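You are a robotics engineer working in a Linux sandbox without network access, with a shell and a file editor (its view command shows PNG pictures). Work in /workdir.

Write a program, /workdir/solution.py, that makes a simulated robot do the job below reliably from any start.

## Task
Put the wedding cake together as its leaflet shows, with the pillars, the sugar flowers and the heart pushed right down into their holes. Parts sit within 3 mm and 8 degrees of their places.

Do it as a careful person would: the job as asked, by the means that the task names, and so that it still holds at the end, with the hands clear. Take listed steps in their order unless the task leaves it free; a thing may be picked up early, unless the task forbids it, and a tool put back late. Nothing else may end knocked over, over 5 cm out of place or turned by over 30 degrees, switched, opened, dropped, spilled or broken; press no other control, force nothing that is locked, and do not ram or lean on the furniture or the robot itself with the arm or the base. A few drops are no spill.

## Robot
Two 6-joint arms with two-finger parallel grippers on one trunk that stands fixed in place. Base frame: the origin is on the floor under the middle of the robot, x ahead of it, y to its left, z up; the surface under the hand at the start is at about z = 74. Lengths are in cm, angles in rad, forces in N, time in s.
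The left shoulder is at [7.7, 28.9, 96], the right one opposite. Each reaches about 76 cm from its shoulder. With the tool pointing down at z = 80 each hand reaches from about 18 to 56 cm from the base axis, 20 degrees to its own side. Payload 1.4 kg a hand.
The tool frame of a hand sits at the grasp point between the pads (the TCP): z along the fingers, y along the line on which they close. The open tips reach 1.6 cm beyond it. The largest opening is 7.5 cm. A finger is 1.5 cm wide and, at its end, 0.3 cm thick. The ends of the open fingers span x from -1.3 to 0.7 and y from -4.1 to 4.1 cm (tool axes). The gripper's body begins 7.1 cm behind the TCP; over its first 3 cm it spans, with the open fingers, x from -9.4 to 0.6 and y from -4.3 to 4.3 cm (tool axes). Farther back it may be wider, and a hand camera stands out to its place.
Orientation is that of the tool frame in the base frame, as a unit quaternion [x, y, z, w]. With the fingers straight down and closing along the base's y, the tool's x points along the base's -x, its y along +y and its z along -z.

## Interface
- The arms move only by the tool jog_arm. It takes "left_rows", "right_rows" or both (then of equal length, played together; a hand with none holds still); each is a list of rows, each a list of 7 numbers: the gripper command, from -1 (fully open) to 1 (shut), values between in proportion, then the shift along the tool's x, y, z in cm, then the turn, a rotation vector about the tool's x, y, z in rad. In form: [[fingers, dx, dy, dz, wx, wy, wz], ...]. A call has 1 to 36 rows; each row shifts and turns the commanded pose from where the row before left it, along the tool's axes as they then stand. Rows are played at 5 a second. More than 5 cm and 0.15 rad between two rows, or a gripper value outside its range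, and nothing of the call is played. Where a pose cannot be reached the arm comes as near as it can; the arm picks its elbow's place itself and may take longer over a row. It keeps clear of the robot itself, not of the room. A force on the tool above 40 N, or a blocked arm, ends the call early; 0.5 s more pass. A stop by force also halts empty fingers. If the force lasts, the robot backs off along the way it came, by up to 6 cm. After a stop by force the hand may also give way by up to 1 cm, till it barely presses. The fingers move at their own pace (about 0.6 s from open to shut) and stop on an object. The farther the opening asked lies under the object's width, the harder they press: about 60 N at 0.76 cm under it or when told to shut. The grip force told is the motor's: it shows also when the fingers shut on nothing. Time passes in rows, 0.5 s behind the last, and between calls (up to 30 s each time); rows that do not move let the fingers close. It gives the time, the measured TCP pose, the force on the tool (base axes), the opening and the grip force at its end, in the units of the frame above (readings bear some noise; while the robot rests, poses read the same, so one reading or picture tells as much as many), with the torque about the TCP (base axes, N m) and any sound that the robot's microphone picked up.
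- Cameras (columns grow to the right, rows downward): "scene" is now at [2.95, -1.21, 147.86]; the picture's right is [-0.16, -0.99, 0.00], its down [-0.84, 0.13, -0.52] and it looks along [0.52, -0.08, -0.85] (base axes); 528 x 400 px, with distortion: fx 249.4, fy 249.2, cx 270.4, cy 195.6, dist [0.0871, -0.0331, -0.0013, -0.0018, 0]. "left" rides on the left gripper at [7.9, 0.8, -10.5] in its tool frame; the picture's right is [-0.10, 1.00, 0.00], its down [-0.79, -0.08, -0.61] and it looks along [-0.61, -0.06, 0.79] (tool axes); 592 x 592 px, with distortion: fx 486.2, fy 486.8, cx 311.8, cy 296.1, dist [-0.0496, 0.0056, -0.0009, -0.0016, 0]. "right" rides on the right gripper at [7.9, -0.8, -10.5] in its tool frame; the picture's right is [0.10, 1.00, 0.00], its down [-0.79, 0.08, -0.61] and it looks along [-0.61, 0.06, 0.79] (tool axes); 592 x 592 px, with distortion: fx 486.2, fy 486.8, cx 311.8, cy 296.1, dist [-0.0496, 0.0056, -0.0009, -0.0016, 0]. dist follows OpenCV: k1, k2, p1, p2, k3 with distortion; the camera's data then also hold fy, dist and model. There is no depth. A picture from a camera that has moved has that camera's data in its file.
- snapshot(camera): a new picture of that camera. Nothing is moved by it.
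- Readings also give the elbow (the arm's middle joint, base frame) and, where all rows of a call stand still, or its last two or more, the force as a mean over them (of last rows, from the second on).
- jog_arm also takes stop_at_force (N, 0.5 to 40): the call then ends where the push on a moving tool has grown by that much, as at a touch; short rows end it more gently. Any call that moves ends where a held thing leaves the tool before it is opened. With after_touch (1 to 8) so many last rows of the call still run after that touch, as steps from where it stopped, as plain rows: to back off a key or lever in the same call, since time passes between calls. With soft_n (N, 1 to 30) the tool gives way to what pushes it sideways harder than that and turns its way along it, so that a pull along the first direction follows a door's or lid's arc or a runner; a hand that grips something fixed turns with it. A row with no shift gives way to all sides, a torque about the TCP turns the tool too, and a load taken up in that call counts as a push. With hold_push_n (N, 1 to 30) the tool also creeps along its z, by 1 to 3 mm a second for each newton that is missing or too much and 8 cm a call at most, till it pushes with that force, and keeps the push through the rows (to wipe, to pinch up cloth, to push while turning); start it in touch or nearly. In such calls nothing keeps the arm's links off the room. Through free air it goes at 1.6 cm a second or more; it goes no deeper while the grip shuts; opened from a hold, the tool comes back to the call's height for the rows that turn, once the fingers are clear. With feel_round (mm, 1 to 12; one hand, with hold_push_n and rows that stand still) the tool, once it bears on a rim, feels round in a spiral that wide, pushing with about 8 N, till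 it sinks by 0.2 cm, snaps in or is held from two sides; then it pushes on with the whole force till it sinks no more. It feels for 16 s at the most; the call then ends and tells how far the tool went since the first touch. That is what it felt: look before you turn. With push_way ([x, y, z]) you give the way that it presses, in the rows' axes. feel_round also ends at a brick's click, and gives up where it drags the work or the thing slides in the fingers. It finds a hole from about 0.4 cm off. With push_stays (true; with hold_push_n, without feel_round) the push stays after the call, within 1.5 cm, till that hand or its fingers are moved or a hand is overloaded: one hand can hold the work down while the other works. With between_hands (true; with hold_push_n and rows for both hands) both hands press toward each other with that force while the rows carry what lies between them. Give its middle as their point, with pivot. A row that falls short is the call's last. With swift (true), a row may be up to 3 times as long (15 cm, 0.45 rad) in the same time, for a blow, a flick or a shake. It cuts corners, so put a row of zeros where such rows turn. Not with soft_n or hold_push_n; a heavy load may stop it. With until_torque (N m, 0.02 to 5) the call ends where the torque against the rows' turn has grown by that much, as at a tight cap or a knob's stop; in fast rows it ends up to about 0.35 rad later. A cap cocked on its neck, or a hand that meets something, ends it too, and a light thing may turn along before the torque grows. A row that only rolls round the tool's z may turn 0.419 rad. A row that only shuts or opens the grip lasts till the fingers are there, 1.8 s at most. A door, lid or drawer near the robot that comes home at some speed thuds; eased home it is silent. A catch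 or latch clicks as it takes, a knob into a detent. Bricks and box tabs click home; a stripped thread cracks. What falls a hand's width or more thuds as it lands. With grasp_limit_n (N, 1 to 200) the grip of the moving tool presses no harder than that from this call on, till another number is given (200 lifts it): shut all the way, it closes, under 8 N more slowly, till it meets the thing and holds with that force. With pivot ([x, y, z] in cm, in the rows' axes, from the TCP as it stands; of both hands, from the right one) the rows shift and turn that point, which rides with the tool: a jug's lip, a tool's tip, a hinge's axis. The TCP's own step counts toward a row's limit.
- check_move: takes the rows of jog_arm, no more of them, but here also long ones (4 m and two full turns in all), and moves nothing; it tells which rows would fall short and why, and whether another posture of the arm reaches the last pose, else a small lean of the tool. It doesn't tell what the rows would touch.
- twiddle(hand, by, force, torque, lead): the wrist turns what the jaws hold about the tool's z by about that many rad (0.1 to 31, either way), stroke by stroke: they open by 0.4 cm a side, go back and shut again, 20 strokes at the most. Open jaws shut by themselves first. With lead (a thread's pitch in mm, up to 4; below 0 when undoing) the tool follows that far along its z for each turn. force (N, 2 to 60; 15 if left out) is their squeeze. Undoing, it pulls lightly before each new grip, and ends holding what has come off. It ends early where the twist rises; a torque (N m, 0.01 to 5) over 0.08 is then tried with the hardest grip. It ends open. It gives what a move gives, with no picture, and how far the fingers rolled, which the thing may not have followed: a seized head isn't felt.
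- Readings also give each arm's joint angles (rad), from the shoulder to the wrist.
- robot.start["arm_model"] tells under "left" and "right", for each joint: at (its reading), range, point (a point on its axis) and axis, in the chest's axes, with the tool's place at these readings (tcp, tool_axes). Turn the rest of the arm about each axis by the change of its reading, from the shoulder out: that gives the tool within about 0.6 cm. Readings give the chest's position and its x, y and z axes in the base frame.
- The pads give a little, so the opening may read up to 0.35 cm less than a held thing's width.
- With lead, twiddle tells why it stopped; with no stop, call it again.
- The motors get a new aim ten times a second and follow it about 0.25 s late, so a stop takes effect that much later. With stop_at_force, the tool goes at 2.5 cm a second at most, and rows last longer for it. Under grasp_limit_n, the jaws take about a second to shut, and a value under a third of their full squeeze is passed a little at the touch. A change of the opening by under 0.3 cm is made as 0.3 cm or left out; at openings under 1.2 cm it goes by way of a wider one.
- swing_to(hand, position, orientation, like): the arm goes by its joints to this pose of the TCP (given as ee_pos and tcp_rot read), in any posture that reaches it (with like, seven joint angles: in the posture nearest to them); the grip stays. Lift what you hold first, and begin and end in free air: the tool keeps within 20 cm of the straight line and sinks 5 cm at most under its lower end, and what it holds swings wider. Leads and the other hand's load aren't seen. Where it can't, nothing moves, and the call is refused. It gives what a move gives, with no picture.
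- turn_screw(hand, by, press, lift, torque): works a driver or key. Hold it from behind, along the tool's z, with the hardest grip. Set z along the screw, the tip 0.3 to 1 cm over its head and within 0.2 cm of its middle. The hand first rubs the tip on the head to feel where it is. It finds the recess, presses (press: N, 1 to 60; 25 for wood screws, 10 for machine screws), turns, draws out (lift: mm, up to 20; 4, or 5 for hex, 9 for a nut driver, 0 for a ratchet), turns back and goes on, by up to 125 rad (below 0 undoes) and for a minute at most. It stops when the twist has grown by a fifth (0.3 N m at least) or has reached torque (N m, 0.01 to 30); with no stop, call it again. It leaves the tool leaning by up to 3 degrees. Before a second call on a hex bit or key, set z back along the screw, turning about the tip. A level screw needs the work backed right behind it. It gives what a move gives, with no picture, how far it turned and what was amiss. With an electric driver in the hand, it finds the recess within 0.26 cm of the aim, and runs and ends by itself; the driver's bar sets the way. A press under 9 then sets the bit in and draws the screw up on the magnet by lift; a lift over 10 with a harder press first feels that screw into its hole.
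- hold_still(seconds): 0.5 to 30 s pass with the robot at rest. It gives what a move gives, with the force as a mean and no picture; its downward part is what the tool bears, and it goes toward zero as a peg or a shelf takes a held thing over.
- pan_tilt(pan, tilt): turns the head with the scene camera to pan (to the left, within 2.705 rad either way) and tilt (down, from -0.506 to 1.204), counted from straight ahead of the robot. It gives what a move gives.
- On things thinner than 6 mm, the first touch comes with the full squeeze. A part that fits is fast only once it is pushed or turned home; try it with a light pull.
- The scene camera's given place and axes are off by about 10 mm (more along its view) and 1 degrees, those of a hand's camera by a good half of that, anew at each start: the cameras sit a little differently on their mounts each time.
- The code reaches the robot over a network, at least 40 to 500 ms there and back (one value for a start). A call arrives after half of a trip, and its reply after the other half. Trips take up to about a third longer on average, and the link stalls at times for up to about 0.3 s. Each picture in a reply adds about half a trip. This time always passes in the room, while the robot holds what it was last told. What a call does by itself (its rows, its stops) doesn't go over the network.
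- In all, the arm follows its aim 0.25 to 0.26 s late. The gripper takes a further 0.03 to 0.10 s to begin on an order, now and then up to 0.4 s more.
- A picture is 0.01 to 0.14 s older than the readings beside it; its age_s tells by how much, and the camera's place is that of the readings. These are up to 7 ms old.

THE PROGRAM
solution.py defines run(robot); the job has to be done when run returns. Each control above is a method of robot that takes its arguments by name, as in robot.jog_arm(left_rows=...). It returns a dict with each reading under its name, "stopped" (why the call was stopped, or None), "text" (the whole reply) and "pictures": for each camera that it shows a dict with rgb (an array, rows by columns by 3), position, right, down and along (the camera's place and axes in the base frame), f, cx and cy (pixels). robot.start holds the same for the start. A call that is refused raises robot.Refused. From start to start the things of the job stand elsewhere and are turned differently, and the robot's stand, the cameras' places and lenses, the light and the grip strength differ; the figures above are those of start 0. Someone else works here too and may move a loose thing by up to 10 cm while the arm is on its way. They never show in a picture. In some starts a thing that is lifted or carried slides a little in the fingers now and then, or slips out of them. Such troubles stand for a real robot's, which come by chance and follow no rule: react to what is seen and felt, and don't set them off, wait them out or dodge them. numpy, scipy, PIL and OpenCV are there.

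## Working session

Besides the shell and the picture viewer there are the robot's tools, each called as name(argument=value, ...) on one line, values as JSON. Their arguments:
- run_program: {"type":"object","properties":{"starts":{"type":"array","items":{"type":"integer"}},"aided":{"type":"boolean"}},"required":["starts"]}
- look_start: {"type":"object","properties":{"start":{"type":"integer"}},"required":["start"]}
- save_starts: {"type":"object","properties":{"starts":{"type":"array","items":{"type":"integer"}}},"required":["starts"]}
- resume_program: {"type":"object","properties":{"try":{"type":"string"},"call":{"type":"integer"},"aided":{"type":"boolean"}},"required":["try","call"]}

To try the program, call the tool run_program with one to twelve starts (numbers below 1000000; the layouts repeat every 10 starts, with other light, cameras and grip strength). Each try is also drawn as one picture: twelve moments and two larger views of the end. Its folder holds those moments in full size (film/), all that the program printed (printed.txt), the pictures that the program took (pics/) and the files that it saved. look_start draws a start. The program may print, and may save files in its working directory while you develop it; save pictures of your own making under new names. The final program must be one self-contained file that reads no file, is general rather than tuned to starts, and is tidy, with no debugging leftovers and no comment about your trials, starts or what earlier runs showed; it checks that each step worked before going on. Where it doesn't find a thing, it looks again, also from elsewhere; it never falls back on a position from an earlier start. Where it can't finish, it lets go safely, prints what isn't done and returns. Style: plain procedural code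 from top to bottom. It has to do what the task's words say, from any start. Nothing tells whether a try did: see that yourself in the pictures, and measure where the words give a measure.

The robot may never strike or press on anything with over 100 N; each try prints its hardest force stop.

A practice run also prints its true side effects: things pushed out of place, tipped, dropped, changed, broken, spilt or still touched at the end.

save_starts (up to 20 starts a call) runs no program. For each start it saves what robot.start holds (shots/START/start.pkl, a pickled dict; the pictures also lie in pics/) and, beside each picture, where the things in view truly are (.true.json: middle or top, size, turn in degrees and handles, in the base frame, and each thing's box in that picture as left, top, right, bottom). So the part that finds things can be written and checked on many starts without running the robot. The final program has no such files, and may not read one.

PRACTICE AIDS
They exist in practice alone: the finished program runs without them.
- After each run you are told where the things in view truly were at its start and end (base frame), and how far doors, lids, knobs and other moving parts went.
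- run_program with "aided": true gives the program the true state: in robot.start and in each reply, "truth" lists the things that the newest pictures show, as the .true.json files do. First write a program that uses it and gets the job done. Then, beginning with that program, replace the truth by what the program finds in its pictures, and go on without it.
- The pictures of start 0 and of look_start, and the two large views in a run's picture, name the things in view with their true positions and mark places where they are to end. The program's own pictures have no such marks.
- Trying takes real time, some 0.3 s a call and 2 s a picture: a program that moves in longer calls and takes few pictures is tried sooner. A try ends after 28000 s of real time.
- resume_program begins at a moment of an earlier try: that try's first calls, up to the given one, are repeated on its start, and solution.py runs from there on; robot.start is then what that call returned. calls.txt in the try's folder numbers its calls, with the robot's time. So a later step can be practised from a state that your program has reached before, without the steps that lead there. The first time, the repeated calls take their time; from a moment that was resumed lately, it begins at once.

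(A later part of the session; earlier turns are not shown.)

```bash
cd /workdir; cat dev/c1_kin.py dev/c15_parts.py dev/c2_move.py
```

```text
from types import SimpleNamespace as Record

import cv2
import numpy as np
from scipy.optimize import least_squares
from scipy.spatial.transform import Rotation

# Lengths are in cm, angles in rad, forces in N.

HANDS = ("left", "right")
UP = np.array([0.0, 0.0, 1.0])
TABLE_Z = 74.0

# The arm: shoulder offset, upper arm, forearm, wrist link, and the TCP as seen from the wrist.
SHOULDER, UPPER_ARM, FOREARM, WRIST = 2.0, 26.4, 25.225, 7.4
TOOL = np.array([4.4, 0.0, 16.63])
ELBOW_BEND = 0.2402
JOINT_LOW = np.array([-2.4, -1.535, 0.0, -1.296, -1.536, -2.059])
JOINT_HIGH = np.array([2.4, 2.059, 2.814, 1.776, 1.536, 2.059])
STIFFNESS = np.array([80.0, 80.0, 80.0, 10.0, 10.0, 10.0])
FRICTION = np.array([0.006, 0.017, 0.010, 0.014, 0.014, 0.012])  # how far a joint trails its command
FINGERTIP = np.array([0.48, 3.97, 1.6])

# The errors that calibration finds for each arm: name, count and expected size.
ERRORS = (("cam_shift", [0.7] * 3), ("cam_turn", [0.01] * 3), ("zero", [0.035] * 6),
          ("sag", [1e-6, 0.003, 0.004, 0.006, 0.006, 1e-6]), ("play", [0.001] * 6),
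          ("base_shift", [0.25] * 3), ("base_turn", [0.004] * 2))
ERROR_SIZE = np.concatenate([size for _, size in ERRORS])
USUAL_PLAY = np.array([0.0024, 0.0014, 0.0006, 0.0009, 0.001, 0.002])


def unit(v):
    v = np.asarray(v, float)
    return v / np.maximum(np.linalg.norm(v, axis=-1, keepdims=True), 1e-9)


def norm(v):
    return np.linalg.norm(v, axis=-1)


def turn(axis, angle):
    """Rotation matrices about the x (0), y (1) or z (2) axis."""
    angle = np.asarray(angle, float)
    i, j = (axis + 1) % 3, (axis + 2) % 3
    m = np.zeros(angle.shape + (3, 3))
    m[..., axis, axis] = 1
    m[..., i, i] = m[..., j, j] = np.cos(angle)
    m[..., j, i] = np.sin(angle)
    m[..., i, j] = -m[..., j, i]
    return m


def rotation(vector):
    return Rotation.from_rotvec(vector).as_matrix()


def rotvec(matrix):
    return Rotation.from_matrix(matrix).as_rotvec()


def apply(matrices, vectors):
    return (matrices @ np.asarray(vectors, float)[..., None])[..., 0]


def leaning(heading, lean, roll=0.0):
    """The tool pointing down, tipped by `lean` toward the compass direction `heading`."""
    return turn(2, heading) @ turn(1, np.pi - np.asarray(lean)) @ turn(2, roll)


def chain(arm, q):
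    """Nominal tool pose, joint points and joint axes for joint angles q (..., 6)."""
    r1 = turn(2, q[..., 0])
    r2 = r1 @ turn(1, q[..., 1])
    r3 = r2 @ turn(1, q[..., 2])
    r4 = r3 @ turn(1, q[..., 3])
    rot = r4 @ turn(0, q[..., 4]) @ turn(2, q[..., 5])
    shoulder = arm.base + SHOULDER * r1[..., 0]
    elbow = shoulder + UPPER_ARM * r2[..., 2]
    knuckle = elbow + FOREARM * r3[..., 2]
    wrist = knuckle + WRIST * r4[..., 2]
    points = np.stack([arm.base + 0 * wrist, shoulder, elbow, knuckle, wrist, wrist], -2)
    axes = np.stack([r1[..., 2], r1[..., 1], r1[..., 1], r1[..., 1], r4[..., 0], rot[..., 2]], -2)
    return wrist + rot @ TOOL, rot, points, axes


def nominal_joints(arm, pos, rot):
    """Joint angles for nominal tool poses; NaN where the arm is too short."""
    w = pos - rot @ TOOL - arm.base
    q0 = np.arctan2(w[..., 1], w[..., 0])
    m = turn(2, -q0) @ rot
    pitch = (np.arctan2(m[..., 0, 2], m[..., 2, 2]) + 1) % (2 * np.pi) - 1
    r = np.hypot(w[..., 0], w[..., 1]) - SHOULDER - WRIST * np.sin(pitch)
    z = w[..., 2] - WRIST * np.cos(pitch)
    c = (r * r + z * z - UPPER_ARM ** 2 - FOREARM ** 2) / (2 * UPPER_ARM * FOREARM)
    q2 = np.where(np.abs(c) <= 1.003, np.arccos(np.clip(c, -1, 1)), np.nan)
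    q1 = np.arctan2(r, z) - np.arctan2(FOREARM * np.sin(q2), UPPER_ARM + FOREARM * np.cos(q2))
    return np.stack([q0, q1, q2, pitch - q1 - q2, np.arcsin(np.clip(-m[..., 1, 2], -1, 1)),
                     np.arctan2(m[..., 1, 0], m[..., 1, 1])], -1)


def joint_room(q):
    """How far the nearest joint is from its limit; negative out of reach."""
    return np.nan_to_num(np.minimum(q - JOINT_LOW, JOINT_HIGH - q).min(-1), nan=-9.0)


def weight_torque(points, axes, middle, weight):
    """The torque (N m) on each joint from a weight that hangs at `middle`."""
    lever = middle[..., None, :] - points
    return 0.01 * weight * (lever[..., 0] * axes[..., 1] - lever[..., 1] * axes[..., 0])


def gravity_torque(arm, q):
    pos, rot, points, axes = chain(arm, q)
    middles = [(points[..., i, :] + points[..., i + 1, :]) / 2 for i in (1, 2, 3)]
    middles += [points[..., 4, :] + reach * rot[..., 2] for reach in (1.0, 6.5)] + [pos]
    return sum((np.arange(6) <= link + 1) * weight_torque(points, axes, middle, weight)
               for link, (weight, middle) in enumerate(zip((12.8, 8.8, 4.4, 3.4, 7.8, arm.weight), middles)))


def set_errors(arm, values):
    arm.errors = values
    parts = np.split(values, np.cumsum([len(size) for _, size in ERRORS])[:-1])
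    for (name, _), part in zip(ERRORS, parts):
        setattr(arm, name, part)
    arm.base_rot = rotation([*arm.base_turn, 0])
    arm.cam_pos = arm.mount_pos + arm.cam_shift
    arm.cam_rot = arm.mount_rot @ rotation(arm.cam_turn)


def true_pose(arm, q, heading=0.0, torque=None):
    """Where the tool really is at motor readings q, after the joints last moved by `heading`."""
    torque = gravity_torque(arm, q) if torque is None else torque
    pos, rot = chain(arm, q + arm.zero + arm.sag * torque - (USUAL_PLAY + arm.play) * heading)[:2]
    return arm.base + arm.base_shift + (pos - arm.base) @ arm.base_rot.T, arm.base_rot @ rot


def joints_for(arm, pos, rot):
    """The motor readings at which the tool really has this pose."""
    pos = arm.base + (pos - arm.base - arm.base_shift) @ arm.base_rot
    q = nominal_joints(arm, pos, arm.base_rot.T @ rot) - arm.zero
    return q - arm.sag * gravity_torque(arm, q)


def make_arm(start, hand):
    side = 1 if hand == "left" else -1
    along = unit([-0.609, -0.0597 * side, 0.791])
    right = unit(np.cross(np.cross(along, [-0.0977 * side, 0.9952, 0]), along))
    first, second = start["arm_model"][hand]["point"][:2]
    arm = Record(name=hand, side=side, base=np.array([*first[:2], second[2]]) + start["chest position"],
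                 mount_pos=np.array([7.92, 0.79 * side, -10.47]),
                 mount_rot=np.column_stack([right, np.cross(along, right), along]),
                 q=None, heading=np.zeros(6), grip=-1.0, sights=[], tips=None, load=None, weight=0.0,
                 stiction=FRICTION.copy())
    set_errors(arm, np.zeros(len(ERROR_SIZE)))
    return arm


# ---------------------------------------------------------------- the parts

def part_kind(name, count, shape, grip, width, depth, squeeze, lean, symmetry=0):
    """shape: cylinders (from, to, radius) above the foot, the last of which is gripped, at height `grip`.

    depth: how far it goes into or over its place; lean: the least, best and greatest lean of the hand on it.
    """
    return Record(name=name, count=count, shape=shape, grip=grip, width=width, depth=depth, squeeze=squeeze,
                  lean=lean, symmetry=symmetry)


LARGE_ROSE = part_kind("large rose", 1, ((0, 2.4, 0.25), (2.4, 5.3, 1.9)), 3.9, 3.8, 2.4, 40, (-0.3, 0.45, 1.2))
ROSE = part_kind("rose", 6, ((0, 2.4, 0.25), (2.4, 4.4, 1.35)), 3.45, 2.7, 2.4, 40, (-0.3, 0.45, 1.2))
BUD = part_kind("rosebud", 3, ((0, 2.4, 0.25), (2.4, 4.1, 1.15)), 3.25, 2.3, 2.4, 40, (-0.3, 0.6, 1.3))
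HEART = part_kind("heart", 1, ((0, 2.6, 0.3), (2.6, 5.6, 2.1)), 4.6, 4.1, 1.6, 30, (0.1, 0.6, 1.2), 2)
PILLAR = part_kind("pillar", 3, ((0, 12.5, 0.8),), 9.6, 1.6, 7.0, 40, (0.1, 0.45, 1.3))
COLLAR = part_kind("collar", 3, ((0, 1.6, 1.35),), 1.15, 2.7, 3.5, 25, (0.3, 0.55, 0.9))
MIDDLE_TIER = part_kind("middle tier", 1, ((0, 1.0, 5.0), (1.0, 1.4, 6.9), (1.4, 6.7, 6.1), (6.7, 9.5, 0.6)),
                        8.0, 1.2, 1.0, 11, (0.1, 0.5, 0.95), 3)
TOP_TIER = part_kind("top tier", 1, ((0, 5.2, 2.6),), 3.7, 5.0, 2.8, 4, (0.1, 0.5, 1.0))
PINCH = np.array([0.0, 0.0, 0.7])  # the point between the pads at which parts are held


def make_thing(kind, foot, axis=UP, yaw=0.0):
    return Record(kind=kind, foot=np.array(foot, float), axis=unit(axis), yaw=yaw, seat=None, misses=0)


def tipped_to(axis):
    """The least rotation that takes the vertical to this axis."""
    hinge = np.cross(UP, axis)
    return rotation((unit(hinge) if norm(hinge) > 1e-6 else np.array([1.0, 0, 0])) * np.arctan2(norm(hinge), axis[2]))


# ---------------------------------------------------------------- moving and looking

def take_readings(world, reply):
    world.reply = reply
    for arm in world.arms.values():
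        q = nominal_joints(arm, np.array(reply[arm.name + "_ee_pos"]),
                           Rotation.from_quat(reply[arm.name + "_tcp_rot"]).as_matrix())
        if arm.q is not None:
            arm.heading = np.where(np.abs(q - arm.q) > 0.004, np.sign(q - arm.q), arm.heading)
        arm.q = q
        arm.pos, arm.rot = true_pose(arm, q, arm.heading)
        arm.gap = reply[arm.name + "_finger_gap"]
        arm.force = np.array(reply[arm.name + "_force"])


def rows_through(arm, aims, grip):
    """Rows for jog_arm that lead the commanded pose through these joint angles."""
    pos, rot = chain(arm, np.vstack([arm.aim, aims]))[:2]
    back = rot[:-1].transpose(0, 2, 1)
    steps = np.hstack([apply(back, np.diff(pos, axis=0)), rotvec(back @ rot[1:])])
    return [[float(grip), *map(float, step)] for step in steps]


def effort(arm, way):
    """The length of each step of a way through joint angles, in rows at full speed."""
    pos, rot = chain(arm, way)[:2]
    turns = np.arccos(np.clip(((rot[..., :-1, :, :] * rot[..., 1:, :, :]).sum((-1, -2)) - 1) / 2, -1, 1))
    return np.maximum(norm(np.diff(pos, axis=-2)) / 4.8, turns / 0.145)


def spaced(arm, start, aims, longest=1.0):
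    """The way from `start` through the joint angles, cut into steps of at most so many rows."""
    out = []
    for aim in aims:
        count = int(8 * effort(arm, np.linspace(start, aim, 9)).max() / longest) + 1
        out.extend(np.linspace(start, aim, count + 1)[1:])
        start = aim
    return np.array(out)


def take_over(world, arm):
    """Make the arm's present pose its commanded one, which is unknown at first and after a stop."""
    arm.aim = arm.q
    pos, rot = chain(arm, arm.q)[:2]
    try:
        take_readings(world, world.robot.swing_to(hand=arm.name, position=pos.tolist(),
                                                  orientation=Rotation.from_matrix(rot).as_quat().tolist()))
    except world.robot.Refused:
        pass


def play(world, arm, aims, **options):
    """Command the joint angles, one in each row. Tells whether all of them were played."""
    aims = np.clip(aims, JOINT_LOW + 0.005, JOINT_HIGH - 0.005)
    if arm.weight:
        pos, _, points, axes = chain(arm, aims)
        aims = aims - weight_torque(points, axes, pos, arm.weight) / STIFFNESS
    aims = spaced(arm, arm.aim, aims)
    for first in range(0, len(aims), 36):
        part = aims[first:first + 36]
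        reply = world.robot.jog_arm(**{arm.name + "_rows": rows_through(arm, part, arm.grip)}, **options)
        arm.aim = part[-1]
        take_readings(world, reply)
        if reply["stopped"] or "out of reach" in reply["text"]:
            take_over(world, arm)
            return False
    return True


def glide(world, arm, aims, speed=0.85):
    """Ease through the joint angles, leading each joint by its friction, and come to rest."""
    way = np.vstack([arm.q, spaced(arm, arm.q, aims, 0.25)])
    gone = np.concatenate([[0], np.cumsum(effort(arm, way) + 1e-6)])
    count = np.ceil(gone[-1] / speed + 2.2)
    row = np.arange(count)
    pace = np.minimum(1, np.minimum((row + 0.6) / 2.2, (count - row - 0.4) / 3))
    q = np.column_stack([np.interp(np.cumsum(pace) / pace.sum() * gone[-1], gone, joint) for joint in way.T])
    lead = FRICTION * np.clip(np.diff(np.vstack([arm.q, q]), axis=0) / pace[:, None] / 0.003, -1, 1)
    return play(world, arm, np.vstack([q + lead, q[-1] + lead[-1], q[-1]]))


def straight_way(arm, start, goal, count):
    """Joint angles (..., count, 6) on which the tool goes straight from one posture to another."""
    (p, r), (p_goal, r_goal) = chain(arm, start)[:2], chain(arm, goal)[:2]
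    share = np.linspace(0, 1, count)[:, None]
    turns = rotvec(np.nan_to_num(np.swapaxes(r, -1, -2) @ r_goal).reshape(-1, 3, 3)).reshape(p.shape)
    steps = rotation((turns[..., None, :] * share).reshape(-1, 3)).reshape(p.shape[:-1] + (count, 3, 3))
    return nominal_joints(arm, p[..., None, :] + (p_goal - p)[..., None, :] * share, r[..., None, :, :] @ steps)


def slide(world, arm, pos, rot, speed=0.5):
    """Go straight to a pose, or as far toward it as the arm reaches."""
    goal = joints_for(arm, pos, rot)
    if joint_room(goal) < 0:
        share = np.linspace(0, 1, 12)[:, None]
        way = joints_for(arm, arm.pos + share * (pos - arm.pos), rot)
        goal = np.vstack([arm.q, way[joint_room(way) > 0]])[-1]
    way = straight_way(arm, arm.q, goal, 7)[1:]
    return glide(world, arm, np.vstack([way[joint_room(way) > 0], goal]), speed)


def levers(arm, point):
    """How far a point of the tool goes for a turn of each joint, (3, 6)."""
    pos, rot, points, axes = chain(arm, arm.q + arm.zero)
    return np.cross(axes, pos + rot @ point - points).T


def nudge(world, arm, point, target, within=0.06, height_within=0.2, tries=6):
    """Bring a point of the tool right to a target by short pulses that overcome the joints' stiction."""
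    for attempt in range(tries + 1):
        miss = target - arm.pos - arm.rot @ point
        if attempt == tries or norm(miss[:2]) < within and abs(miss[2]) < height_within:
            return miss
        lever, start, wanted = levers(arm, point), arm.q, np.zeros(6)
        if abs(miss[2]) > height_within:
            wanted[[1, 3, 4]] = np.linalg.solve(lever[:, [1, 3, 4]], miss)
        else:
            wanted[[3, 4]] = np.linalg.solve(lever[:2, [3, 4]], miss[:2])
        wanted = np.clip(wanted, -0.06, 0.06) * (np.abs(wanted) * norm(lever.T) > within / 2)
        far, way = np.abs(wanted) > 0.012, np.sign(wanted)
        play(world, arm, [start + way * arm.stiction + wanted * np.where(far, 1.2, 2.2),
                          start + wanted + far * way * arm.stiction * 0.8, start + wanted])
        short = np.clip(way * (wanted - (arm.q - start)), -0.004, 0.004)
        arm.stiction = np.clip(arm.stiction + 0.7 * short, 0.5 * FRICTION, 2.2 * FRICTION)


def set_opening(world, arm, gap, squeeze=None):
    arm.grip = float(np.clip(1 - 2 * gap / 7.5, -1, 1))
    play(world, arm, [arm.q], **({} if squeeze is None else {"grasp_limit_n": squeeze}))


def look(world, arm=None):
    """A new picture from this arm's camera, or from the head's, with the camera's corrected pose."""
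    name = arm.name if arm else "scene"
    shot = world.robot.snapshot(camera=name)["pictures"][name]
    view = Record(arm=arm, rgb=np.asarray(shot["rgb"]), dist=np.array(shot.get("dist", np.zeros(5)), float),
                  matrix=np.array([[shot["f"], 0, shot["cx"]], [0, shot.get("fy", shot["f"]), shot["cy"]], [0, 0, 1]]),
                  pos=np.array(shot["position"], float), rot=np.column_stack([shot["right"], shot["down"], shot["along"]]))
    if arm:
        rot = view.rot @ arm.mount_rot.T
        view.q = nominal_joints(arm, view.pos - rot @ arm.mount_pos, rot)
        view.heading, view.gap = arm.heading, arm.gap
        place_view(view)
    return view


def place_view(view):
    view.tool_pos, view.tool_rot = true_pose(view.arm, view.q, view.heading)
    view.pos = view.tool_pos + view.tool_rot @ view.arm.cam_pos
    view.rot = view.tool_rot @ view.arm.cam_rot


def project(view, points):
    """Pixels of base-frame points (..., 3)."""
    local = (np.asarray(points, float) - view.pos) @ view.rot
    depth = np.maximum(local[..., 2], 0.5)
    x, y = np.clip(local[..., 0] / depth, -1.6, 1.6), np.clip(local[..., 1] / depth, -1.6, 1.6)
    k1, k2, p1, p2, k3 = view.dist
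    r2 = x * x + y * y
    gain = 1 + r2 * (k1 + r2 * (k2 + r2 * k3))
    u = x * gain + 2 * p1 * x * y + p2 * (r2 + 2 * x * x)
    v = y * gain + p1 * (r2 + 2 * y * y) + 2 * p2 * x * y
    return np.stack([view.matrix[0, 0] * u + view.matrix[0, 2], view.matrix[1, 1] * v + view.matrix[1, 2]], -1)


def straighten(view, pixels):
    """Pixels as points (x, y, 1) in the camera's frame."""
    flat = cv2.undistortPoints(np.asarray(pixels, float).reshape(-1, 1, 2), view.matrix, view.dist)
    return np.hstack([flat[:, 0], np.ones((len(flat), 1))])


def on_level(view, pixels, z):
    """Where the rays through these pixels meet the level plane at height z."""
    rays = straighten(view, pixels) @ view.rot.T
    return view.pos + rays * (z - view.pos[2]) / np.minimum(rays[:, 2:], -1e-3)
```

```bash
cd /workdir; cat dev/c3_cal.py dev/c4_plan.py dev/c5_grasp.py
```

```text
# ---------------------------------------------------------------- calibrating on the bottom tier

CAKE_TOP = 82.2


def ring(radius, degrees):
    return radius * np.column_stack([np.cos(np.radians(degrees)), np.sin(np.radians(degrees)), np.zeros(len(degrees))])


# The bottom tier's holes: six for roses, three for pillars, one for the large rose.
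CAKE_HOLES = np.vstack([ring(8.1, [30, 90, 150, 210, 270, 330]), ring(4.6, [0, 120, 240]), [[0, 0, 0]]])
HOLE_WIDTHS = np.array([0.6] * 6 + [1.7] * 3 + [0.6])


def cake_holes(cake):
    return CAKE_HOLES @ turn(2, cake[2]).T + [cake[0], cake[1], CAKE_TOP]


def dark_spots(view):
    """Round dark spots on an even, lighter ground: column, row and area of each."""
    grey = cv2.GaussianBlur(view.rgb.astype(np.float32).mean(2), (0, 0), 0.8)
    ground = cv2.morphologyEx(grey, cv2.MORPH_CLOSE, np.ones((75, 75), np.uint8))
    count, labels, stats, _ = cv2.connectedComponentsWithStats((grey < 0.62 * ground).astype(np.uint8))
    spots = []
    for i in range(1, count):
        x, y, w, h, area = stats[i]
        if area < 15 or max(w, h) > 85 or area < 0.5 * w * h or min(x, y) < 6 \
                or x + w > grey.shape[1] - 6 or y + h > grey.shape[0] - 6:
            continue
        box = np.s_[y - 6:y + h + 6, x - 6:x + w + 6]
        spot = (labels[box] == i).astype(np.uint8)
        near = cv2.dilate(spot, np.ones((7, 7), np.uint8))
        around = grey[box][cv2.dilate(spot, np.ones((13, 13), np.uint8)) > near]
        level = np.median(around)
        if around.min() < 0.72 * level or level < 45 or grey[box][spot > 0].min() > 0.45 * level:
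            continue
        weight = np.clip((0.85 - grey[box] / level) / 0.4, 0, 1) * near
        rows, columns = np.mgrid[box]
        spots.append([(columns * weight).sum() / weight.sum(), (rows * weight).sum() / weight.sum(), weight.sum()])
    return np.array(spots).reshape(-1, 3)


def holes_on_level(view, z, spots=None):
    """The dark spots taken as holes in a level top at height z: pixels, places and widths."""
    spots = dark_spots(view) if spots is None else spots
    if not len(spots):
        return np.zeros((0, 2)), np.zeros((0, 3)), np.zeros(0)
    places = on_level(view, spots[:, :2], z)
    depth = (places - view.pos) @ view.rot[:, 2]
    area = spots[:, 2] * np.abs(depth) ** 3 / abs(view.pos[2] - z) / view.matrix[0, 0] ** 2
    return spots[:, :2], places, 2 * np.sqrt(area / np.pi)


def match_holes(view, holes, widths, reach):
    """Pair the picture's holes with the known ones, which may seem shifted by up to `reach`."""
    pixels, places, seen_widths = holes_on_level(view, holes[0, 2])
    unlike = 99 * (np.abs(np.log(seen_widths[:, None] / widths)) > 0.4)
    offsets = places[:, None] - holes
    slack = 0.3 + 0.28 * reach
    best, pairs = 0, (pixels[:0], np.zeros(0, int))
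    for shift in offsets[norm(offsets) + unlike < reach]:
        misses = norm(offsets - shift) + unlike
        good = misses.min(1) < slack
        score = (1.3 * slack - misses.min(1)[good]).sum()
        if score > best:
            best, pairs = score, (pixels[good], misses.argmin(1)[good])
    return pairs


def find_fingertips(views):
    """The two open fingertips, as the dark points that stay put against the bright cake."""
    grey = np.percentile([view.rgb.mean(2) for view in views], 85, axis=0).astype(np.float32)
    level = (np.median(grey[150:190, 150:450]) + np.percentile(grey[300:420], 10)) / 2
    fine = cv2.resize(grey[150:350], None, fx=4, fy=4)
    _, labels, stats, _ = cv2.connectedComponentsWithStats((fine < level).astype(np.uint8))
    tips = []
    for i in 1 + np.argsort(-stats[1:, 4])[:2]:
        rows, columns = np.nonzero(labels[:, 400:2000] == i)
        if len(rows):
            tips.append([(columns[rows < rows.min() + 12].mean() + 400.5) / 4 - 0.5, rows.min() / 4 + 149.5])
    tips = np.array(sorted(tips))
    if len(tips) < 2 or not 220 < tips[1, 0] - tips[0, 0] < 350 or abs(tips[1, 1] - tips[0, 1]) > 45:
        return None
    return straighten(views[0], tips)[:, :2]


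def calibrate(world):
    """Fit both arms' errors and the cake's place to all sights of the cake's holes so far."""
    arms = [arm for arm in world.arms.values() if arm.sights]
    data = []
    for arm in arms:
        q, heading = (np.array([getattr(sight, key) for sight in arm.sights]) for key in ("q", "heading"))
        which = np.concatenate([np.full(len(sight.holes), i) for i, sight in enumerate(arm.sights)])
        data.append((q, heading, gravity_torque(arm, q), which, np.concatenate([s.holes for s in arm.sights]),
                     np.vstack([sight.rays for sight in arm.sights])))

    def misses(values):
        out = [values[3:], (values[:3] - world.cake_guess) / [4, 4, 0.2]]
        holes = cake_holes(values[:3])
        for arm, part, (q, heading, torque, which, index, rays) in zip(arms, values[3:].reshape(len(arms), -1), data):
            set_errors(arm, part * ERROR_SIZE)
            pos, rot = true_pose(arm, q, heading, torque)
            local = (np.einsum("nji,nj->ni", rot[which], holes[index] - pos[which]) - arm.cam_pos) @ arm.cam_rot
            out.append(486 * (local[:, :2] / local[:, 2:] - rays).ravel())
            if arm.tips is not None:
                local = (FINGERTIP * [[1, -1, 1], [1, 1, 1]] - arm.cam_pos) @ arm.cam_rot
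                out.append(900 * (local[:, :2] / local[:, 2:] - arm.tips).ravel())
        return np.concatenate(out)

    first = np.concatenate([world.cake] + [arm.errors / ERROR_SIZE for arm in arms])
    fit = least_squares(misses, first, loss="soft_l1", f_scale=2.5, max_nfev=25)
    world.cake = fit.x[:3]
    left = misses(fit.x)[len(first):]
    take_readings(world, world.reply)
    return float(np.median(np.abs(left)))


def add_sight(world, view, reach):
    pixels, index = match_holes(view, cake_holes(world.cake), HOLE_WIDTHS, reach)
    if len(set(index)) == len(index) >= 5:
        view.arm.sights.append(Record(q=view.q, heading=view.heading, holes=index,
                                      rays=straighten(view, pixels)[:, :2]))
        return True
    return False


# ---------------------------------------------------------------- keeping clear

# A finger as rows of balls: z, radius and the x of each ball.
FINGER = ((1.3, 0.3, (-0.3, 0.25)), (0.5, 0.35, (-0.95, -0.3, 0.3)), (-0.5, 0.45, (-1.6, -0.7, 0.25)),
          (-1.8, 0.6, (-2.3, -1.05, 0.15)), (-3.3, 0.8, (-3.1, -1.55, 0.0)), (-5.0, 0.95, (-4.1, -2.05, 0.0)),
          (-6.5, 1.1, (-5.0, -2.5, 0.0)))
PALM = [(x, y, -8.7, 1.9) for x in (-7.8, -5.3, -2.8, -0.3) for y in (-4.3, -1.5, 1.5, 4.3)]
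MOTOR = [(-4.4, 0, -12, 3.4), (-4.4, 0, -15.5, 3.6), (-4.4, 0, -19, 3.6)]
PLATFORM = (-6.0, 0.0, 0.0, 20.0, 46.0, 0.0, 89.0)
BRACKET = [(x, 0, -12, 1.3) for x in (0.5, 3.0, 5.5)]


def hand_balls(arm, gap):
    """Balls (x, y, z, radius) that cover a hand, in its tool frame."""
    fingers = [(x, side * (gap / 2 + r), z, r) for z, r, xs in FINGER for x in xs for side in (-1, 1)]
    return np.array(fingers + PALM + MOTOR + BRACKET + [(8.6, 0.8 * arm.side, -11.4, 2.2)])


def arm_balls(arm, q, gap):
    """Middles (..., n, 3) and radii of the balls that cover the whole arm at joint angles q."""
    pos, rot = true_pose(arm, q)
    hand = hand_balls(arm, gap)
    joints = chain(arm, q + arm.zero)[2]
    links = [joints[..., i, :] * (1 - s) + joints[..., i + 1, :] * s
             for i, shares in ((3, (0.5, 1.0)), (2, (0.2, 0.4, 0.6, 0.8, 1.0)), (1, (0.3, 0.55, 0.8, 1.0)))
             for s in shares]
    middles = np.concatenate([pos[..., None, :] + hand[:, :3] @ np.swapaxes(rot, -1, -2), np.stack(links, -2)], -2)
    return middles, np.concatenate([hand[:, 3], np.full(len(links), 4.8)])


def distance_to(solids, points, flat=0.0):
    """From points (or level discs of radius `flat`) to the nearest solid.

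    A solid stands on the table: x, y, yaw, half length, half width, rounding and top.
    """
    nearest = points[..., 2] - TABLE_Z
    for x, y, yaw, length, width, rounding, top in solids:
        dx, dy, c, s = points[..., 0] - x, points[..., 1] - y, np.cos(yaw), np.sin(yaw)
        along, across = np.abs(c * dx + s * dy) - length, np.abs(c * dy - s * dx) - width
        beside = np.hypot(np.maximum(along, 0), np.maximum(across, 0)) - rounding - flat \
            + np.minimum(np.maximum(along, across), 0)
        above = points[..., 2] - top
        nearest = np.minimum(nearest, np.where((beside > 0) & (above > 0), np.hypot(beside, above), np.maximum(beside, above)))
    return nearest


def between_arms(first, second):
    """The gap between sets of balls: the first (..., n, 3), the second (m, 3)."""
    (a, a_radii), (b, b_radii) = first, second
    squares = (a * a).sum(-1)[..., None] + (b * b).sum(-1) - 2 * a @ b.T
    return (np.sqrt(np.maximum(squares, 0)) - a_radii[:, None] - b_radii).min((-1, -2))


def solids_of(world, gripped=None):
    """Everything on the table as solids, but for the piece of a thing that is to be gripped."""
    solids = [PLATFORM] + [solid for fixture in world.fixtures.values() for solid in fixture]
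    for thing in world.things:
        upright, lying = abs(thing.axis[2]), norm(thing.axis[:2])
        for low, high, radius in thing.kind.shape[:-1 if thing is gripped else None]:
            x, y, z = thing.foot + thing.axis * (low + high) / 2
            half = (high - low) / 2
            solids.append((x, y, np.arctan2(thing.axis[1], thing.axis[0]), half * lying, radius * (1 - upright),
                           radius * upright, z + half * upright + radius * lying))
    return solids


def clearance(world, arm, q, gap=None, gripped=None, loaded=True, alone=False):
    """The room around the arm and its load at joint angles q (..., 6); -9 out of reach."""
    room = np.full(q.shape[:-1], -9.0)
    good = (joint_room(q) > 0.04) & (np.nan_to_num(q[..., 2]) > 0.2)
    if good.any():
        solids = solids_of(world, gripped)
        middles, radii = arm_balls(arm, q[good], arm.gap if gap is None else gap)
        free = (distance_to(solids, middles[:, :-4]) - radii[:-4]).min(-1)
        if loaded and arm.load:
            pos, rot = true_pose(arm, q[good])
            for low, high, radius in arm.load.kind.shape:
                ball = min(radius, (high - low) / 2)
                heights = np.linspace(low + ball, high - ball, int((high - low) / 1.6) + 1)[:, None]
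                points = pos[:, None] + (arm.load.foot + heights * arm.load.axis) @ np.swapaxes(rot, -1, -2)
                free = np.minimum(free, distance_to(solids, points, radius - ball).min(-1) - ball)
        if not alone:
            other = other_arm(world, arm)
            free = np.minimum(free, between_arms((middles, radii), arm_balls(other, other.q, other.gap)) - 3.0)
        room[good] = free
    return room


def other_arm(world, arm):
    return world.arms[HANDS[arm.name == "left"]]


def find_route(world, arm, goal, margin=3.0):
    """Joint angles that lead to the goal with room to spare, a heavy load upright; None if there are none."""
    ends = np.array([arm.q, goal])
    (pos, rot), end_room = chain(arm, ends)[:2], clearance(world, arm, ends)
    stops = ends[:, None] + np.zeros((2, 400, 6))
    spread = np.linspace(0, 1, 400)[:, None]
    for end in (0, 1):
        shift = world.random.uniform([-22, -14, 0], [6, 14, 22], (400, 3)) * spread ** 0.7
        shift += (pos[1 - end] - pos[end]) * world.random.uniform(0, 0.4, (400, 1)) * spread
        tip = turn(1, world.random.uniform(-0.9, 0.2, 400) * spread[:, 0] * (arm.weight == 0))
        stops[end] = nominal_joints(arm, pos[end] + shift, rot[end] @ tip)
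    corners = np.stack([arm.q + 0 * stops[0], *stops, goal + 0 * stops[0]], 1)
    corners = corners[joint_room(corners[:, 1:3]).min(1) > 0.0]
    if arm.weight:
        ways = straight_way(arm, corners[:, :-1], corners[:, 1:], 12).reshape(len(corners), -1, 6)
    else:
        ways = np.linspace(corners[:, :-1], corners[:, 1:], 12, axis=2).reshape(len(corners), -1, 6)
    ways = ways[joint_room(ways[:, 1:]).min(1) > 0.0]
    best, route = -0.9 * margin, None
    for way in ways[np.argsort(effort(arm, ways).sum(1))]:
        way = np.vstack([arm.q, spaced(arm, arm.q, way[1:], 0.45)]) if effort(arm, way).max() > 0.45 else way
        points = chain(arm, way)[0]
        wanted = np.minimum(margin, (np.maximum(end_room, -1) - 0.3 + 0.3 * norm(points[:, None] - pos)).min(1))
        room = clearance(world, arm, way[2:])
        spare = np.where(room < np.minimum(wanted[2:], 0.8), -9, room - wanted[2:]).min()
        if spare > best:
            best, route = spare, way
        if spare > -0.3:
            break
    return route


def travel(world, arm, goal):
    """Go to the joint angles around whatever is in the way. Tells whether the arm got there."""
    route = find_route(world, arm, goal)
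    return route is not None and glide(world, arm, route, 0.5 if arm.weight else 0.9)


def park(world, arm):
    goal = np.array([0.75 * arm.side, -0.3, 1.6, 1.4, 0, 0])
    return norm(arm.q - goal) < 0.1 or travel(world, arm, goal)


# ---------------------------------------------------------------- choosing postures

HEADINGS = np.radians(np.arange(0, 360, 10.0))


def open_gap(kind):
    return min(kind.width + 1.5, 7.5)


def ease_of(q):
    """A preference for postures away from the joints' limits and from the stretched arm."""
    return np.minimum(joint_room(q), 0.3) + np.minimum(np.nan_to_num(q[..., 2]), 0.7) - 0.1 * np.nan_to_num(np.abs(q[..., 4:])).sum(-1)


def least_room(world, arm, pos, rot, steps, gripped=None):
    """The least room at many tool poses over steps of (rise, way back along the fingers, opening)."""
    room = np.full(len(pos), 9.0)
    for rise, back, gap in steps:
        live = room > -1
        q = joints_for(arm, pos[live] + rise * UP - back * rot[live, :, 2], rot[live])
        room[live] = np.minimum(room[live], clearance(world, arm, q, gap, gripped, loaded=False, alone=True))
    return room


def hold_at(kind, lean):
    """How a part lies in the tool frame when the hand leans on it by so much."""
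    axis = -np.array([np.sin(lean), 0, np.cos(lean)])
    return Record(kind=kind, axis=axis, foot=PINCH - kind.grip * axis)


def seat_postures(world, arm, hold, seat, headings=HEADINGS):
    """The tool's orientations that stand the held part upright over its seat, and how good each is."""
    kind = hold.kind
    rots = turn(2, headings) @ tipped_to(hold.axis * [-1, 1, -1]).T @ turn(1, np.pi)
    pos = seat - rots @ hold.foot
    steps = ((-kind.depth, 0, kind.width + 1), (-kind.depth / 2, 0, kind.width), (0, 0, kind.width),
             (3, 0, kind.width), (-kind.depth, 3.5, kind.width + 1))
    room = least_room(world, arm, pos, rots, steps)
    return rots, np.where(room > 0.15, np.minimum(room, 0.6) * 2 + ease_of(joints_for(arm, pos + 3 * UP, rots)), -9)


def grasp_postures(world, arm, thing, leans, headings, rise):
    """The tool's orientations for gripping a part across its axis, and how good each is."""
    kind = thing.kind
    rots = tipped_to(thing.axis) @ leaning(headings, leans)
    pos = thing.foot + kind.grip * thing.axis - rots @ PINCH
    gap = open_gap(kind)
    room = least_room(world, arm, pos, rots, ((0, 0, gap), (0, 2, gap), (0, 5, gap), (rise, 0, kind.width)), thing)
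    return rots, np.where(room > 0.0, np.minimum(room, 0.6) * 2 + ease_of(joints_for(arm, pos, rots)), -9)
```

```bash
cd /workdir; cat dev/c7_aim.py dev/x_dev.py dev/off.py
```

```text
# ---------------------------------------------------------------- measuring a held part

def sample(view, points, picture=None):
    """A picture's values at base-frame points (rows, columns, 3)."""
    pixels = project(view, points).astype(np.float32)
    picture = view.rgb if picture is None else picture
    return cv2.remap(picture.astype(np.float32), pixels[..., 0], pixels[..., 1], cv2.INTER_LINEAR,
                     borderMode=cv2.BORDER_REPLICATE)


def find_hole(view, hole, width, reach):
    """Where, on its level, a dark round hole shows near the place where it is expected; None if it doesn't."""
    step = width / 30
    reach *= norm(hole - view.pos) / max(view.pos[2] - hole[2], 1.0)
    span = step * np.arange(-int(reach / step) - 26, int(reach / step) + 27)
    points = hole + np.stack([*np.meshgrid(span, span), np.zeros((len(span), len(span)))], -1)
    grey = np.log(sample(view, points).mean(2) + 10)
    radius = np.hypot(*np.mgrid[-24:25, -24:25])
    inside, outside = (np.float32(m / m.sum()) for m in (radius < 15, (radius > 15) & (radius < 23)))
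    contrast = cv2.filter2D(grey, -1, outside - inside)
    rays = unit(points - view.pos)
    aside = norm(np.cross(rays, hole - view.pos)) * norm(hole - view.pos) / max(view.pos[2] - hole[2], 1.0) / reach
    best = np.unravel_index(np.where(aside < 1, contrast * (1 - 0.3 * aside ** 2), 0).argmax(), grey.shape)
    if contrast[best] < 0.25:
        return None
    weight = np.maximum(contrast - 0.8 * contrast[best], 0) * (norm(points - points[best]) < width / 2)
    return (points * weight[..., None]).sum((0, 1)) / weight.sum()


def anchor(view, hole, width, reach):
    """Shift the camera so that the hole is where the picture shows it. Tells whether it shows."""
    seen = find_hole(view, hole, width, reach)
    if seen is not None:
        ray = unit(seen - view.pos)
        view.pos = view.pos + hole - seen - ray * ((hole - seen) @ ray)
    return seen is not None


def trace_stem(view, foot, axis, radius, length, reach, hole=None):
    """Find a stem near where it is expected: two points on its axis, the first at its end, and how clear it is."""
    side = unit(np.cross(axis, foot - view.pos))
    step, half = 0.02, int((1.7 * reach + 2 * radius) / 0.02)
    along, across = np.arange(-1.3, length, 0.04), step * np.arange(-half, half + 1)
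    points = foot + along[:, None, None] * axis + across[:, None] * side
    strip = cv2.GaussianBlur(np.log(sample(view, points) + 10), (0, 0), 1.2, sigmaY=1.2)
    sides = np.sqrt(norm(cv2.blur(np.gradient(strip, axis=1), (1, 5))))
    ends = np.sqrt(norm(np.gradient(strip, axis=0)) / 2)
    r = int(round(radius / step))
    if hole is not None:
        rays = points - view.pos
        clear = norm(view.pos + rays * (hole[2] - view.pos[2]) / rays[..., 2:] - hole) > 0.5
        sides, ends = (np.where(clear, m, np.minimum(m, np.median(m))) for m in (sides, ends))
    left, right = np.roll(sides, r, 1), np.roll(sides, -r, 1)
    pairs = (left + right) / 4 + np.minimum(left, right) / 2 - cv2.blur(np.maximum(ends, sides / 2), (r + 1, 1))
    low, high = np.meshgrid(np.arange(-reach, reach, step), np.arange(-0.7 * reach, 0.7 * reach, step))
    low, high = low.ravel(), high.ravel()
    lines = np.rint(half + (low[:, None] + (high - low)[:, None] * along / length) / step).astype(int).clip(0, 2 * half)
    rows = np.flatnonzero(along > 0.3)
    scores = pairs[rows, lines[:, rows]].mean(1)
    best = (scores - 0.02 * (np.abs(low) + np.abs(high - low)) / reach).argmax()
    rows = np.arange(len(along))
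    stem, cap = pairs[rows, lines[best]], cv2.blur(ends, (r, 1))[rows, lines[best]]
    end = max(rows[10:-16], key=lambda i: stem[i + 4:i + 16].mean() - stem[i - 10:i].mean() + cap[i] - 0.03 * abs(along[i]))
    s = np.array([[along[end] + 0.06], [length]])
    return foot + s * axis + (low[best] + (high[best] - low[best]) * s / length) * side, scores[best]


def cross_lines(own, own_line, other, other_line):
    """The end and direction of a line seen by two cameras; the end is the one that the first of them sees."""
    normal = unit(np.cross(*(other_line - other.pos)))
    rays = own_line - own.pos
    end, top = own.pos + rays * ((other.pos - own.pos) @ normal / (rays @ normal))[:, None]
    return end, unit(top - end)


import pickle, time
DEV = Record(log=[], f=None)
def say(*a):
    if DEV.f is None: DEV.f = open('log.txt', 'w')
    with np.printoptions(precision=2, suppress=True, linewidth=200):
        print(*['%.3f' % x if isinstance(x, float) else x for x in a], file=DEV.f, flush=True)
def tr(world, name, near=None):
    L = [t for t in world.reply.get('truth', []) if t['name'] == name]
    if near is not None: L.sort(key=lambda t: norm(np.array(t['centre']) - near))
    return L
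def keep(view, tag=None, **kw):
    d = {k: v for k, v in vars(view).items() if k not in ('arm', 'rgb')}
    DEV.log.append(dict(d, hand=view.arm.name if view.arm else None, errors=view.arm.errors if view.arm else None, tag=tag, png=cv2.imencode('.png', view.rgb)[1], **kw))
    return view
def dump(): pickle.dump(DEV.log, open('log.pkl', 'wb'))
def begin(robot):
    world = Record(robot=robot, arms={h: make_arm(robot.start, h) for h in HANDS}, things=[], fixtures={}, random=np.random.default_rng(0))
    take_readings(world, robot.start)
    for arm in world.arms.values(): take_over(world, arm)
    return world
def restore(robot, run):
    w = begin(robot); a, b, w.cake = pickle.load(open('/workdir/runs/%s/cal.pkl' % run, 'rb'))
    set_errors(w.arms['left'], a); set_errors(w.arms['right'], b); take_readings(w, w.reply)
    return w, w.arms['left'], w.arms['right']
def note(reply):
    t = reply['text'].split('\n')
    return [x for x in t if not x.startswith(('left_', 'right_', 'chest', 'head pan', 'time_s', 'stops so far', 'left joints', 'right joints')) and x.strip()]
_take = take_readings
def take_readings(world, reply):
    if reply is not getattr(world, 'reply', None) and 'text' in reply and reply is not world.robot.start and (note(reply) or reply['stopped']): say('!!', reply['time_s'], str(reply['stopped'])[:90], str(note(reply))[:170])
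    _take(world, reply)
def state(world, arm, name, near, label=''):
    t = tr(world, name, near); t = t[0] if t else {}
    c = np.array(t.get('centre', [0, 0, 0.]))
    say(label, 't', world.reply['time_s'], 'tcp', arm.pos, 'obj', c, 'tilt', t.get('tilt'), 'yaw', t.get('yaw'), 'in tool', (c - arm.pos) @ arm.rot, 'gap', arm.gap, 'gf', world.reply[arm.name + '_grip_force'], 'F', arm.force)
def aim_camera(arm, target, heading, lean, dist, v=-.3):
    R = leaning(heading, lean); d = R @ arm.cam_rot @ unit([0, v, 1])
    return np.array(target) - d * dist - R @ arm.cam_pos, R
def truth_all(world):
    for t in world.reply.get('truth', []): say('    ', t)
def start3(w, mid=(43.7, 23.1, -70)):
    w.fixtures = dict(cake=[(*w.cake[:2], 0, 0, 0, 9.9, 82.2), (*w.cake[:2], 0, 0, 0, 12, 75.2)], block=[(38.3, -30.6, 0, 8.5, 10.5, 0, 77.2)],
        rack=[(43.2, 36.2, -.12, 9.5, 3.5, 0, 77.5)], leaflet=[(66, -33, 0, 11, 17, 0, 82), (68, -33, 0, 9, 17, 0, 90), (70, -33, 0, 8, 17, 0, 101)])
    T = w.things = [make_thing(PILLAR, [*p, 74.5]) for p in ([37.3, 36.9], [43.2, 36.2], [49.2, 35.6])]
    T += [make_thing(COLLAR, [*p, 74]) for p in ([32.2, 10.3], [29.9, 35.9], [62.3, 21.3])]
    T += [make_thing(MIDDLE_TIER, [*mid[:2], 74], yaw=np.radians(mid[2] + 90)), make_thing(TOP_TIER, [31.9, 24.1, 74])]
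    T += [make_thing(ROSE, p) for p in ([49.6, -43, 74], [50.2, -24.1, 74], [27.5, 4.6, 74], [43.8, -28, 74.8])]
    T += [make_thing(BUD, p) for p in ([28.7, -4, 74], [38.3, -28, 74.8], [41.6, -50.2, 74])] + [make_thing(HEART, [43.8, -33.5, 75.6])]
def dev_pick(w, arm, thing, lean, rise, headings=HEADINGS):
    rots, score = grasp_postures(w, arm, thing, lean + 0 * headings, headings, rise); rot = rots[score.argmax()]; kind = thing.kind
    H = thing.foot + kind.grip * thing.axis; p = H - rot @ PINCH; say('pick', kind.name, 'score', score.max(), 'heading', headings[score.argmax()])
    arm.grip = 1 - open_gap(kind) / 3.75
    assert travel(w, arm, joints_for(arm, p - 5 * rot[:, 2], rot)); say('  arrive', arm.pos - p + 5 * rot[:, 2])
    slide(w, arm, p, rot); say('  arrive', arm.pos - p); say('  nudged', nudge(w, arm, PINCH, H, .1))
    set_opening(w, arm, 0, kind.squeeze)
    w.things = [t for t in w.things if t is not thing]
    arm.load = Record(kind=kind, foot=(thing.foot - arm.pos) @ arm.rot * [1, 0, 1], axis=unit(thing.axis @ arm.rot * [1, 0, 1]))
    if kind is MIDDLE_TIER: take_readings(w, w.robot.hold_still(seconds=1)); arm.weight = 4.0
    slide(w, arm, p + rise * UP, rot, .3); say('  lifted', arm.pos - p, arm.gap)
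    return rot
def sink(w, arm, point, depth, rows=3):
    start = arm.q; step = -depth / levers(arm, point)[2, 1]; e = np.eye(6)[1]
    play(w, arm, [start + e * (step * (i + 1) / rows + FRICTION[1] * np.sign(step)) for i in range(rows)] + [start + e * (step + FRICTION[1] * np.sign(step)), start + e * step])
def watch(w, arm, target, worker_heading):
    H, Ln, D = [a.ravel() for a in np.meshgrid(np.radians(np.arange(-170, 180, 10)), np.arange(0, 1.1, .15), [22, 25, 28, 31, 34])]
    R = leaning(H, Ln); d = R @ arm.cam_rot @ unit([0, -.3, 1]); q = joints_for(arm, target - d * D[:, None] - R @ arm.cam_pos, R)
    score = np.minimum(clearance(w, arm, q), 3) / 3 + 2 * np.abs(np.sin(H - worker_heading)) - .05 * D - 2 * np.abs(d[:, 2] + .5) - 9 * (clearance(w, arm, q) < 1.5); i = score.argmax()
    say('watch', H[i], Ln[i], D[i], d[i], score[i]); return travel(w, arm, q[i])
def peck_test(w, A, B, name, half, target, offs, head, depth=.9, hover=.9):
    rng = np.random.default_rng(0)
    rots, score = seat_postures(w, A, A.load, target, np.atleast_1d(head)); rot = rots[score.argmax()]; head = np.atleast_1d(head)[score.argmax()]; say('seat', score.max(), head)
    assert travel(w, A, joints_for(A, target - rot @ A.load.foot + 3 * UP, rot)); say(watch(w, B, target + UP, head))
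    for n, off in enumerate(offs):
        ang = rng.uniform(0, 6.3); off = off * np.array([np.cos(ang), np.sin(ang), 0])
        for k in range(5):
            t = tr(w, name, A.pos)[0]; e = np.array(t['centre']) - half * (A.rot @ A.load.axis); A.load.foot = (e - A.pos) @ A.rot
            if n == k == 0: keep(look(w, A), 'high', target=target, foot=A.load.foot); keep(look(w, B), 'high'); slide(w, A, target - rot @ A.load.foot + 1.2 * UP, rot); continue
            lv = levers(A, A.load.foot)[:, 1]; goal = target + off + lv / lv[2] * (e - target)[2]
            if norm(e - goal) < .07 and .4 < e[2] - target[2] < 1.5: break
            nudge(w, A, A.load.foot, target + off + lv / lv[2] * hover, .04, .25, 3)
        if n == 0: keep(look(w, A), 'hover', target=target, foot=A.load.foot); keep(look(w, B), 'hover')
        sink(w, A, A.load.foot, e[2] - target[2] + depth, 4); t = tr(w, name, A.pos)[0]; tip = np.array(t['centre']) - half * UP - target
        say('PECK', name, 'aim', (e - goal + off)[:2], round(norm(e - goal + off), 2), 'tip', tip, 'tilt', t['tilt'], 'gap', A.gap, w.reply[A.name + '_grip_force'], 'IN' if tip[2] < -.35 else 'out')
        if n < len(offs) - 1: sink(w, A, A.load.foot, tip[2] - hover - .1, 3)
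    keep(look(w, A), 'down'); keep(look(w, B), 'down')
    return rot
def dev_home(w, A, B, name, target, rot, depth):
    kind = A.load.kind
    slide(w, A, target - A.rot @ A.load.foot - depth * UP, A.rot, .25); state(w, A, name, A.pos, 'pushed'); keep(look(w, A), 'pushed'); keep(look(w, B), 'pushed')
    A.load = None; set_opening(w, A, kind.width + 1); state(w, A, name, A.pos, 'open'); slide(w, A, A.pos - 4 * A.rot[:, 2], A.rot); state(w, A, name, target, 'left'); keep(look(w, A), 'left'); keep(look(w, B), 'left')
    w.things.append(make_thing(kind, target - kind.depth * UP))
import sys,pickle,os
_d=os.path.dirname(os.path.abspath(__file__))
import glob as _g
for _f in [_d+'/c1_kin.py',_d+'/c15_parts.py']+sorted(_g.glob(_d+'/c[2-9]*_*.py'))+[_d+'/x_dev.py']: exec(compile(open(_f).read(),_f,'exec'))
np.set_printoptions(precision=2,suppress=True,linewidth=200)
_st=pickle.load(open(_d+'/../shots/0/start.pkl','rb'))
def load(run):
    out=[]
    for d in pickle.load(open(f'{_d}/../runs/{run}/log.pkl','rb')):
        v=Record(**d); v.rgb=cv2.imdecode(v.png,1); v.arm=None
        if v.hand: v.arm=make_arm(_st,v.hand); set_errors(v.arm,v.errors)
        out.append(v)
    return out
def show(ims,cols=3,name='a',scale=1,flip=False):
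    ims=[np.ascontiguousarray(i[::-1,::-1]) if flip else i for i in ims]
    H=max(i.shape[0] for i in ims); W=max(i.shape[1] for i in ims)
    ims=[np.pad(i,((0,H-i.shape[0]),(0,W-i.shape[1]),(0,0))) for i in ims]
    while len(ims)%cols: ims.append(ims[0]*0)
    m=np.vstack([np.hstack(ims[i:i+cols]) for i in range(0,len(ims),cols)])
    if scale!=1: m=cv2.resize(m,None,fx=scale,fy=scale,interpolation=cv2.INTER_AREA if scale<1 else cv2.INTER_CUBIC)
    cv2.imwrite(f'{_d}/../v/{name}.png',m[:,:,::-1])
```

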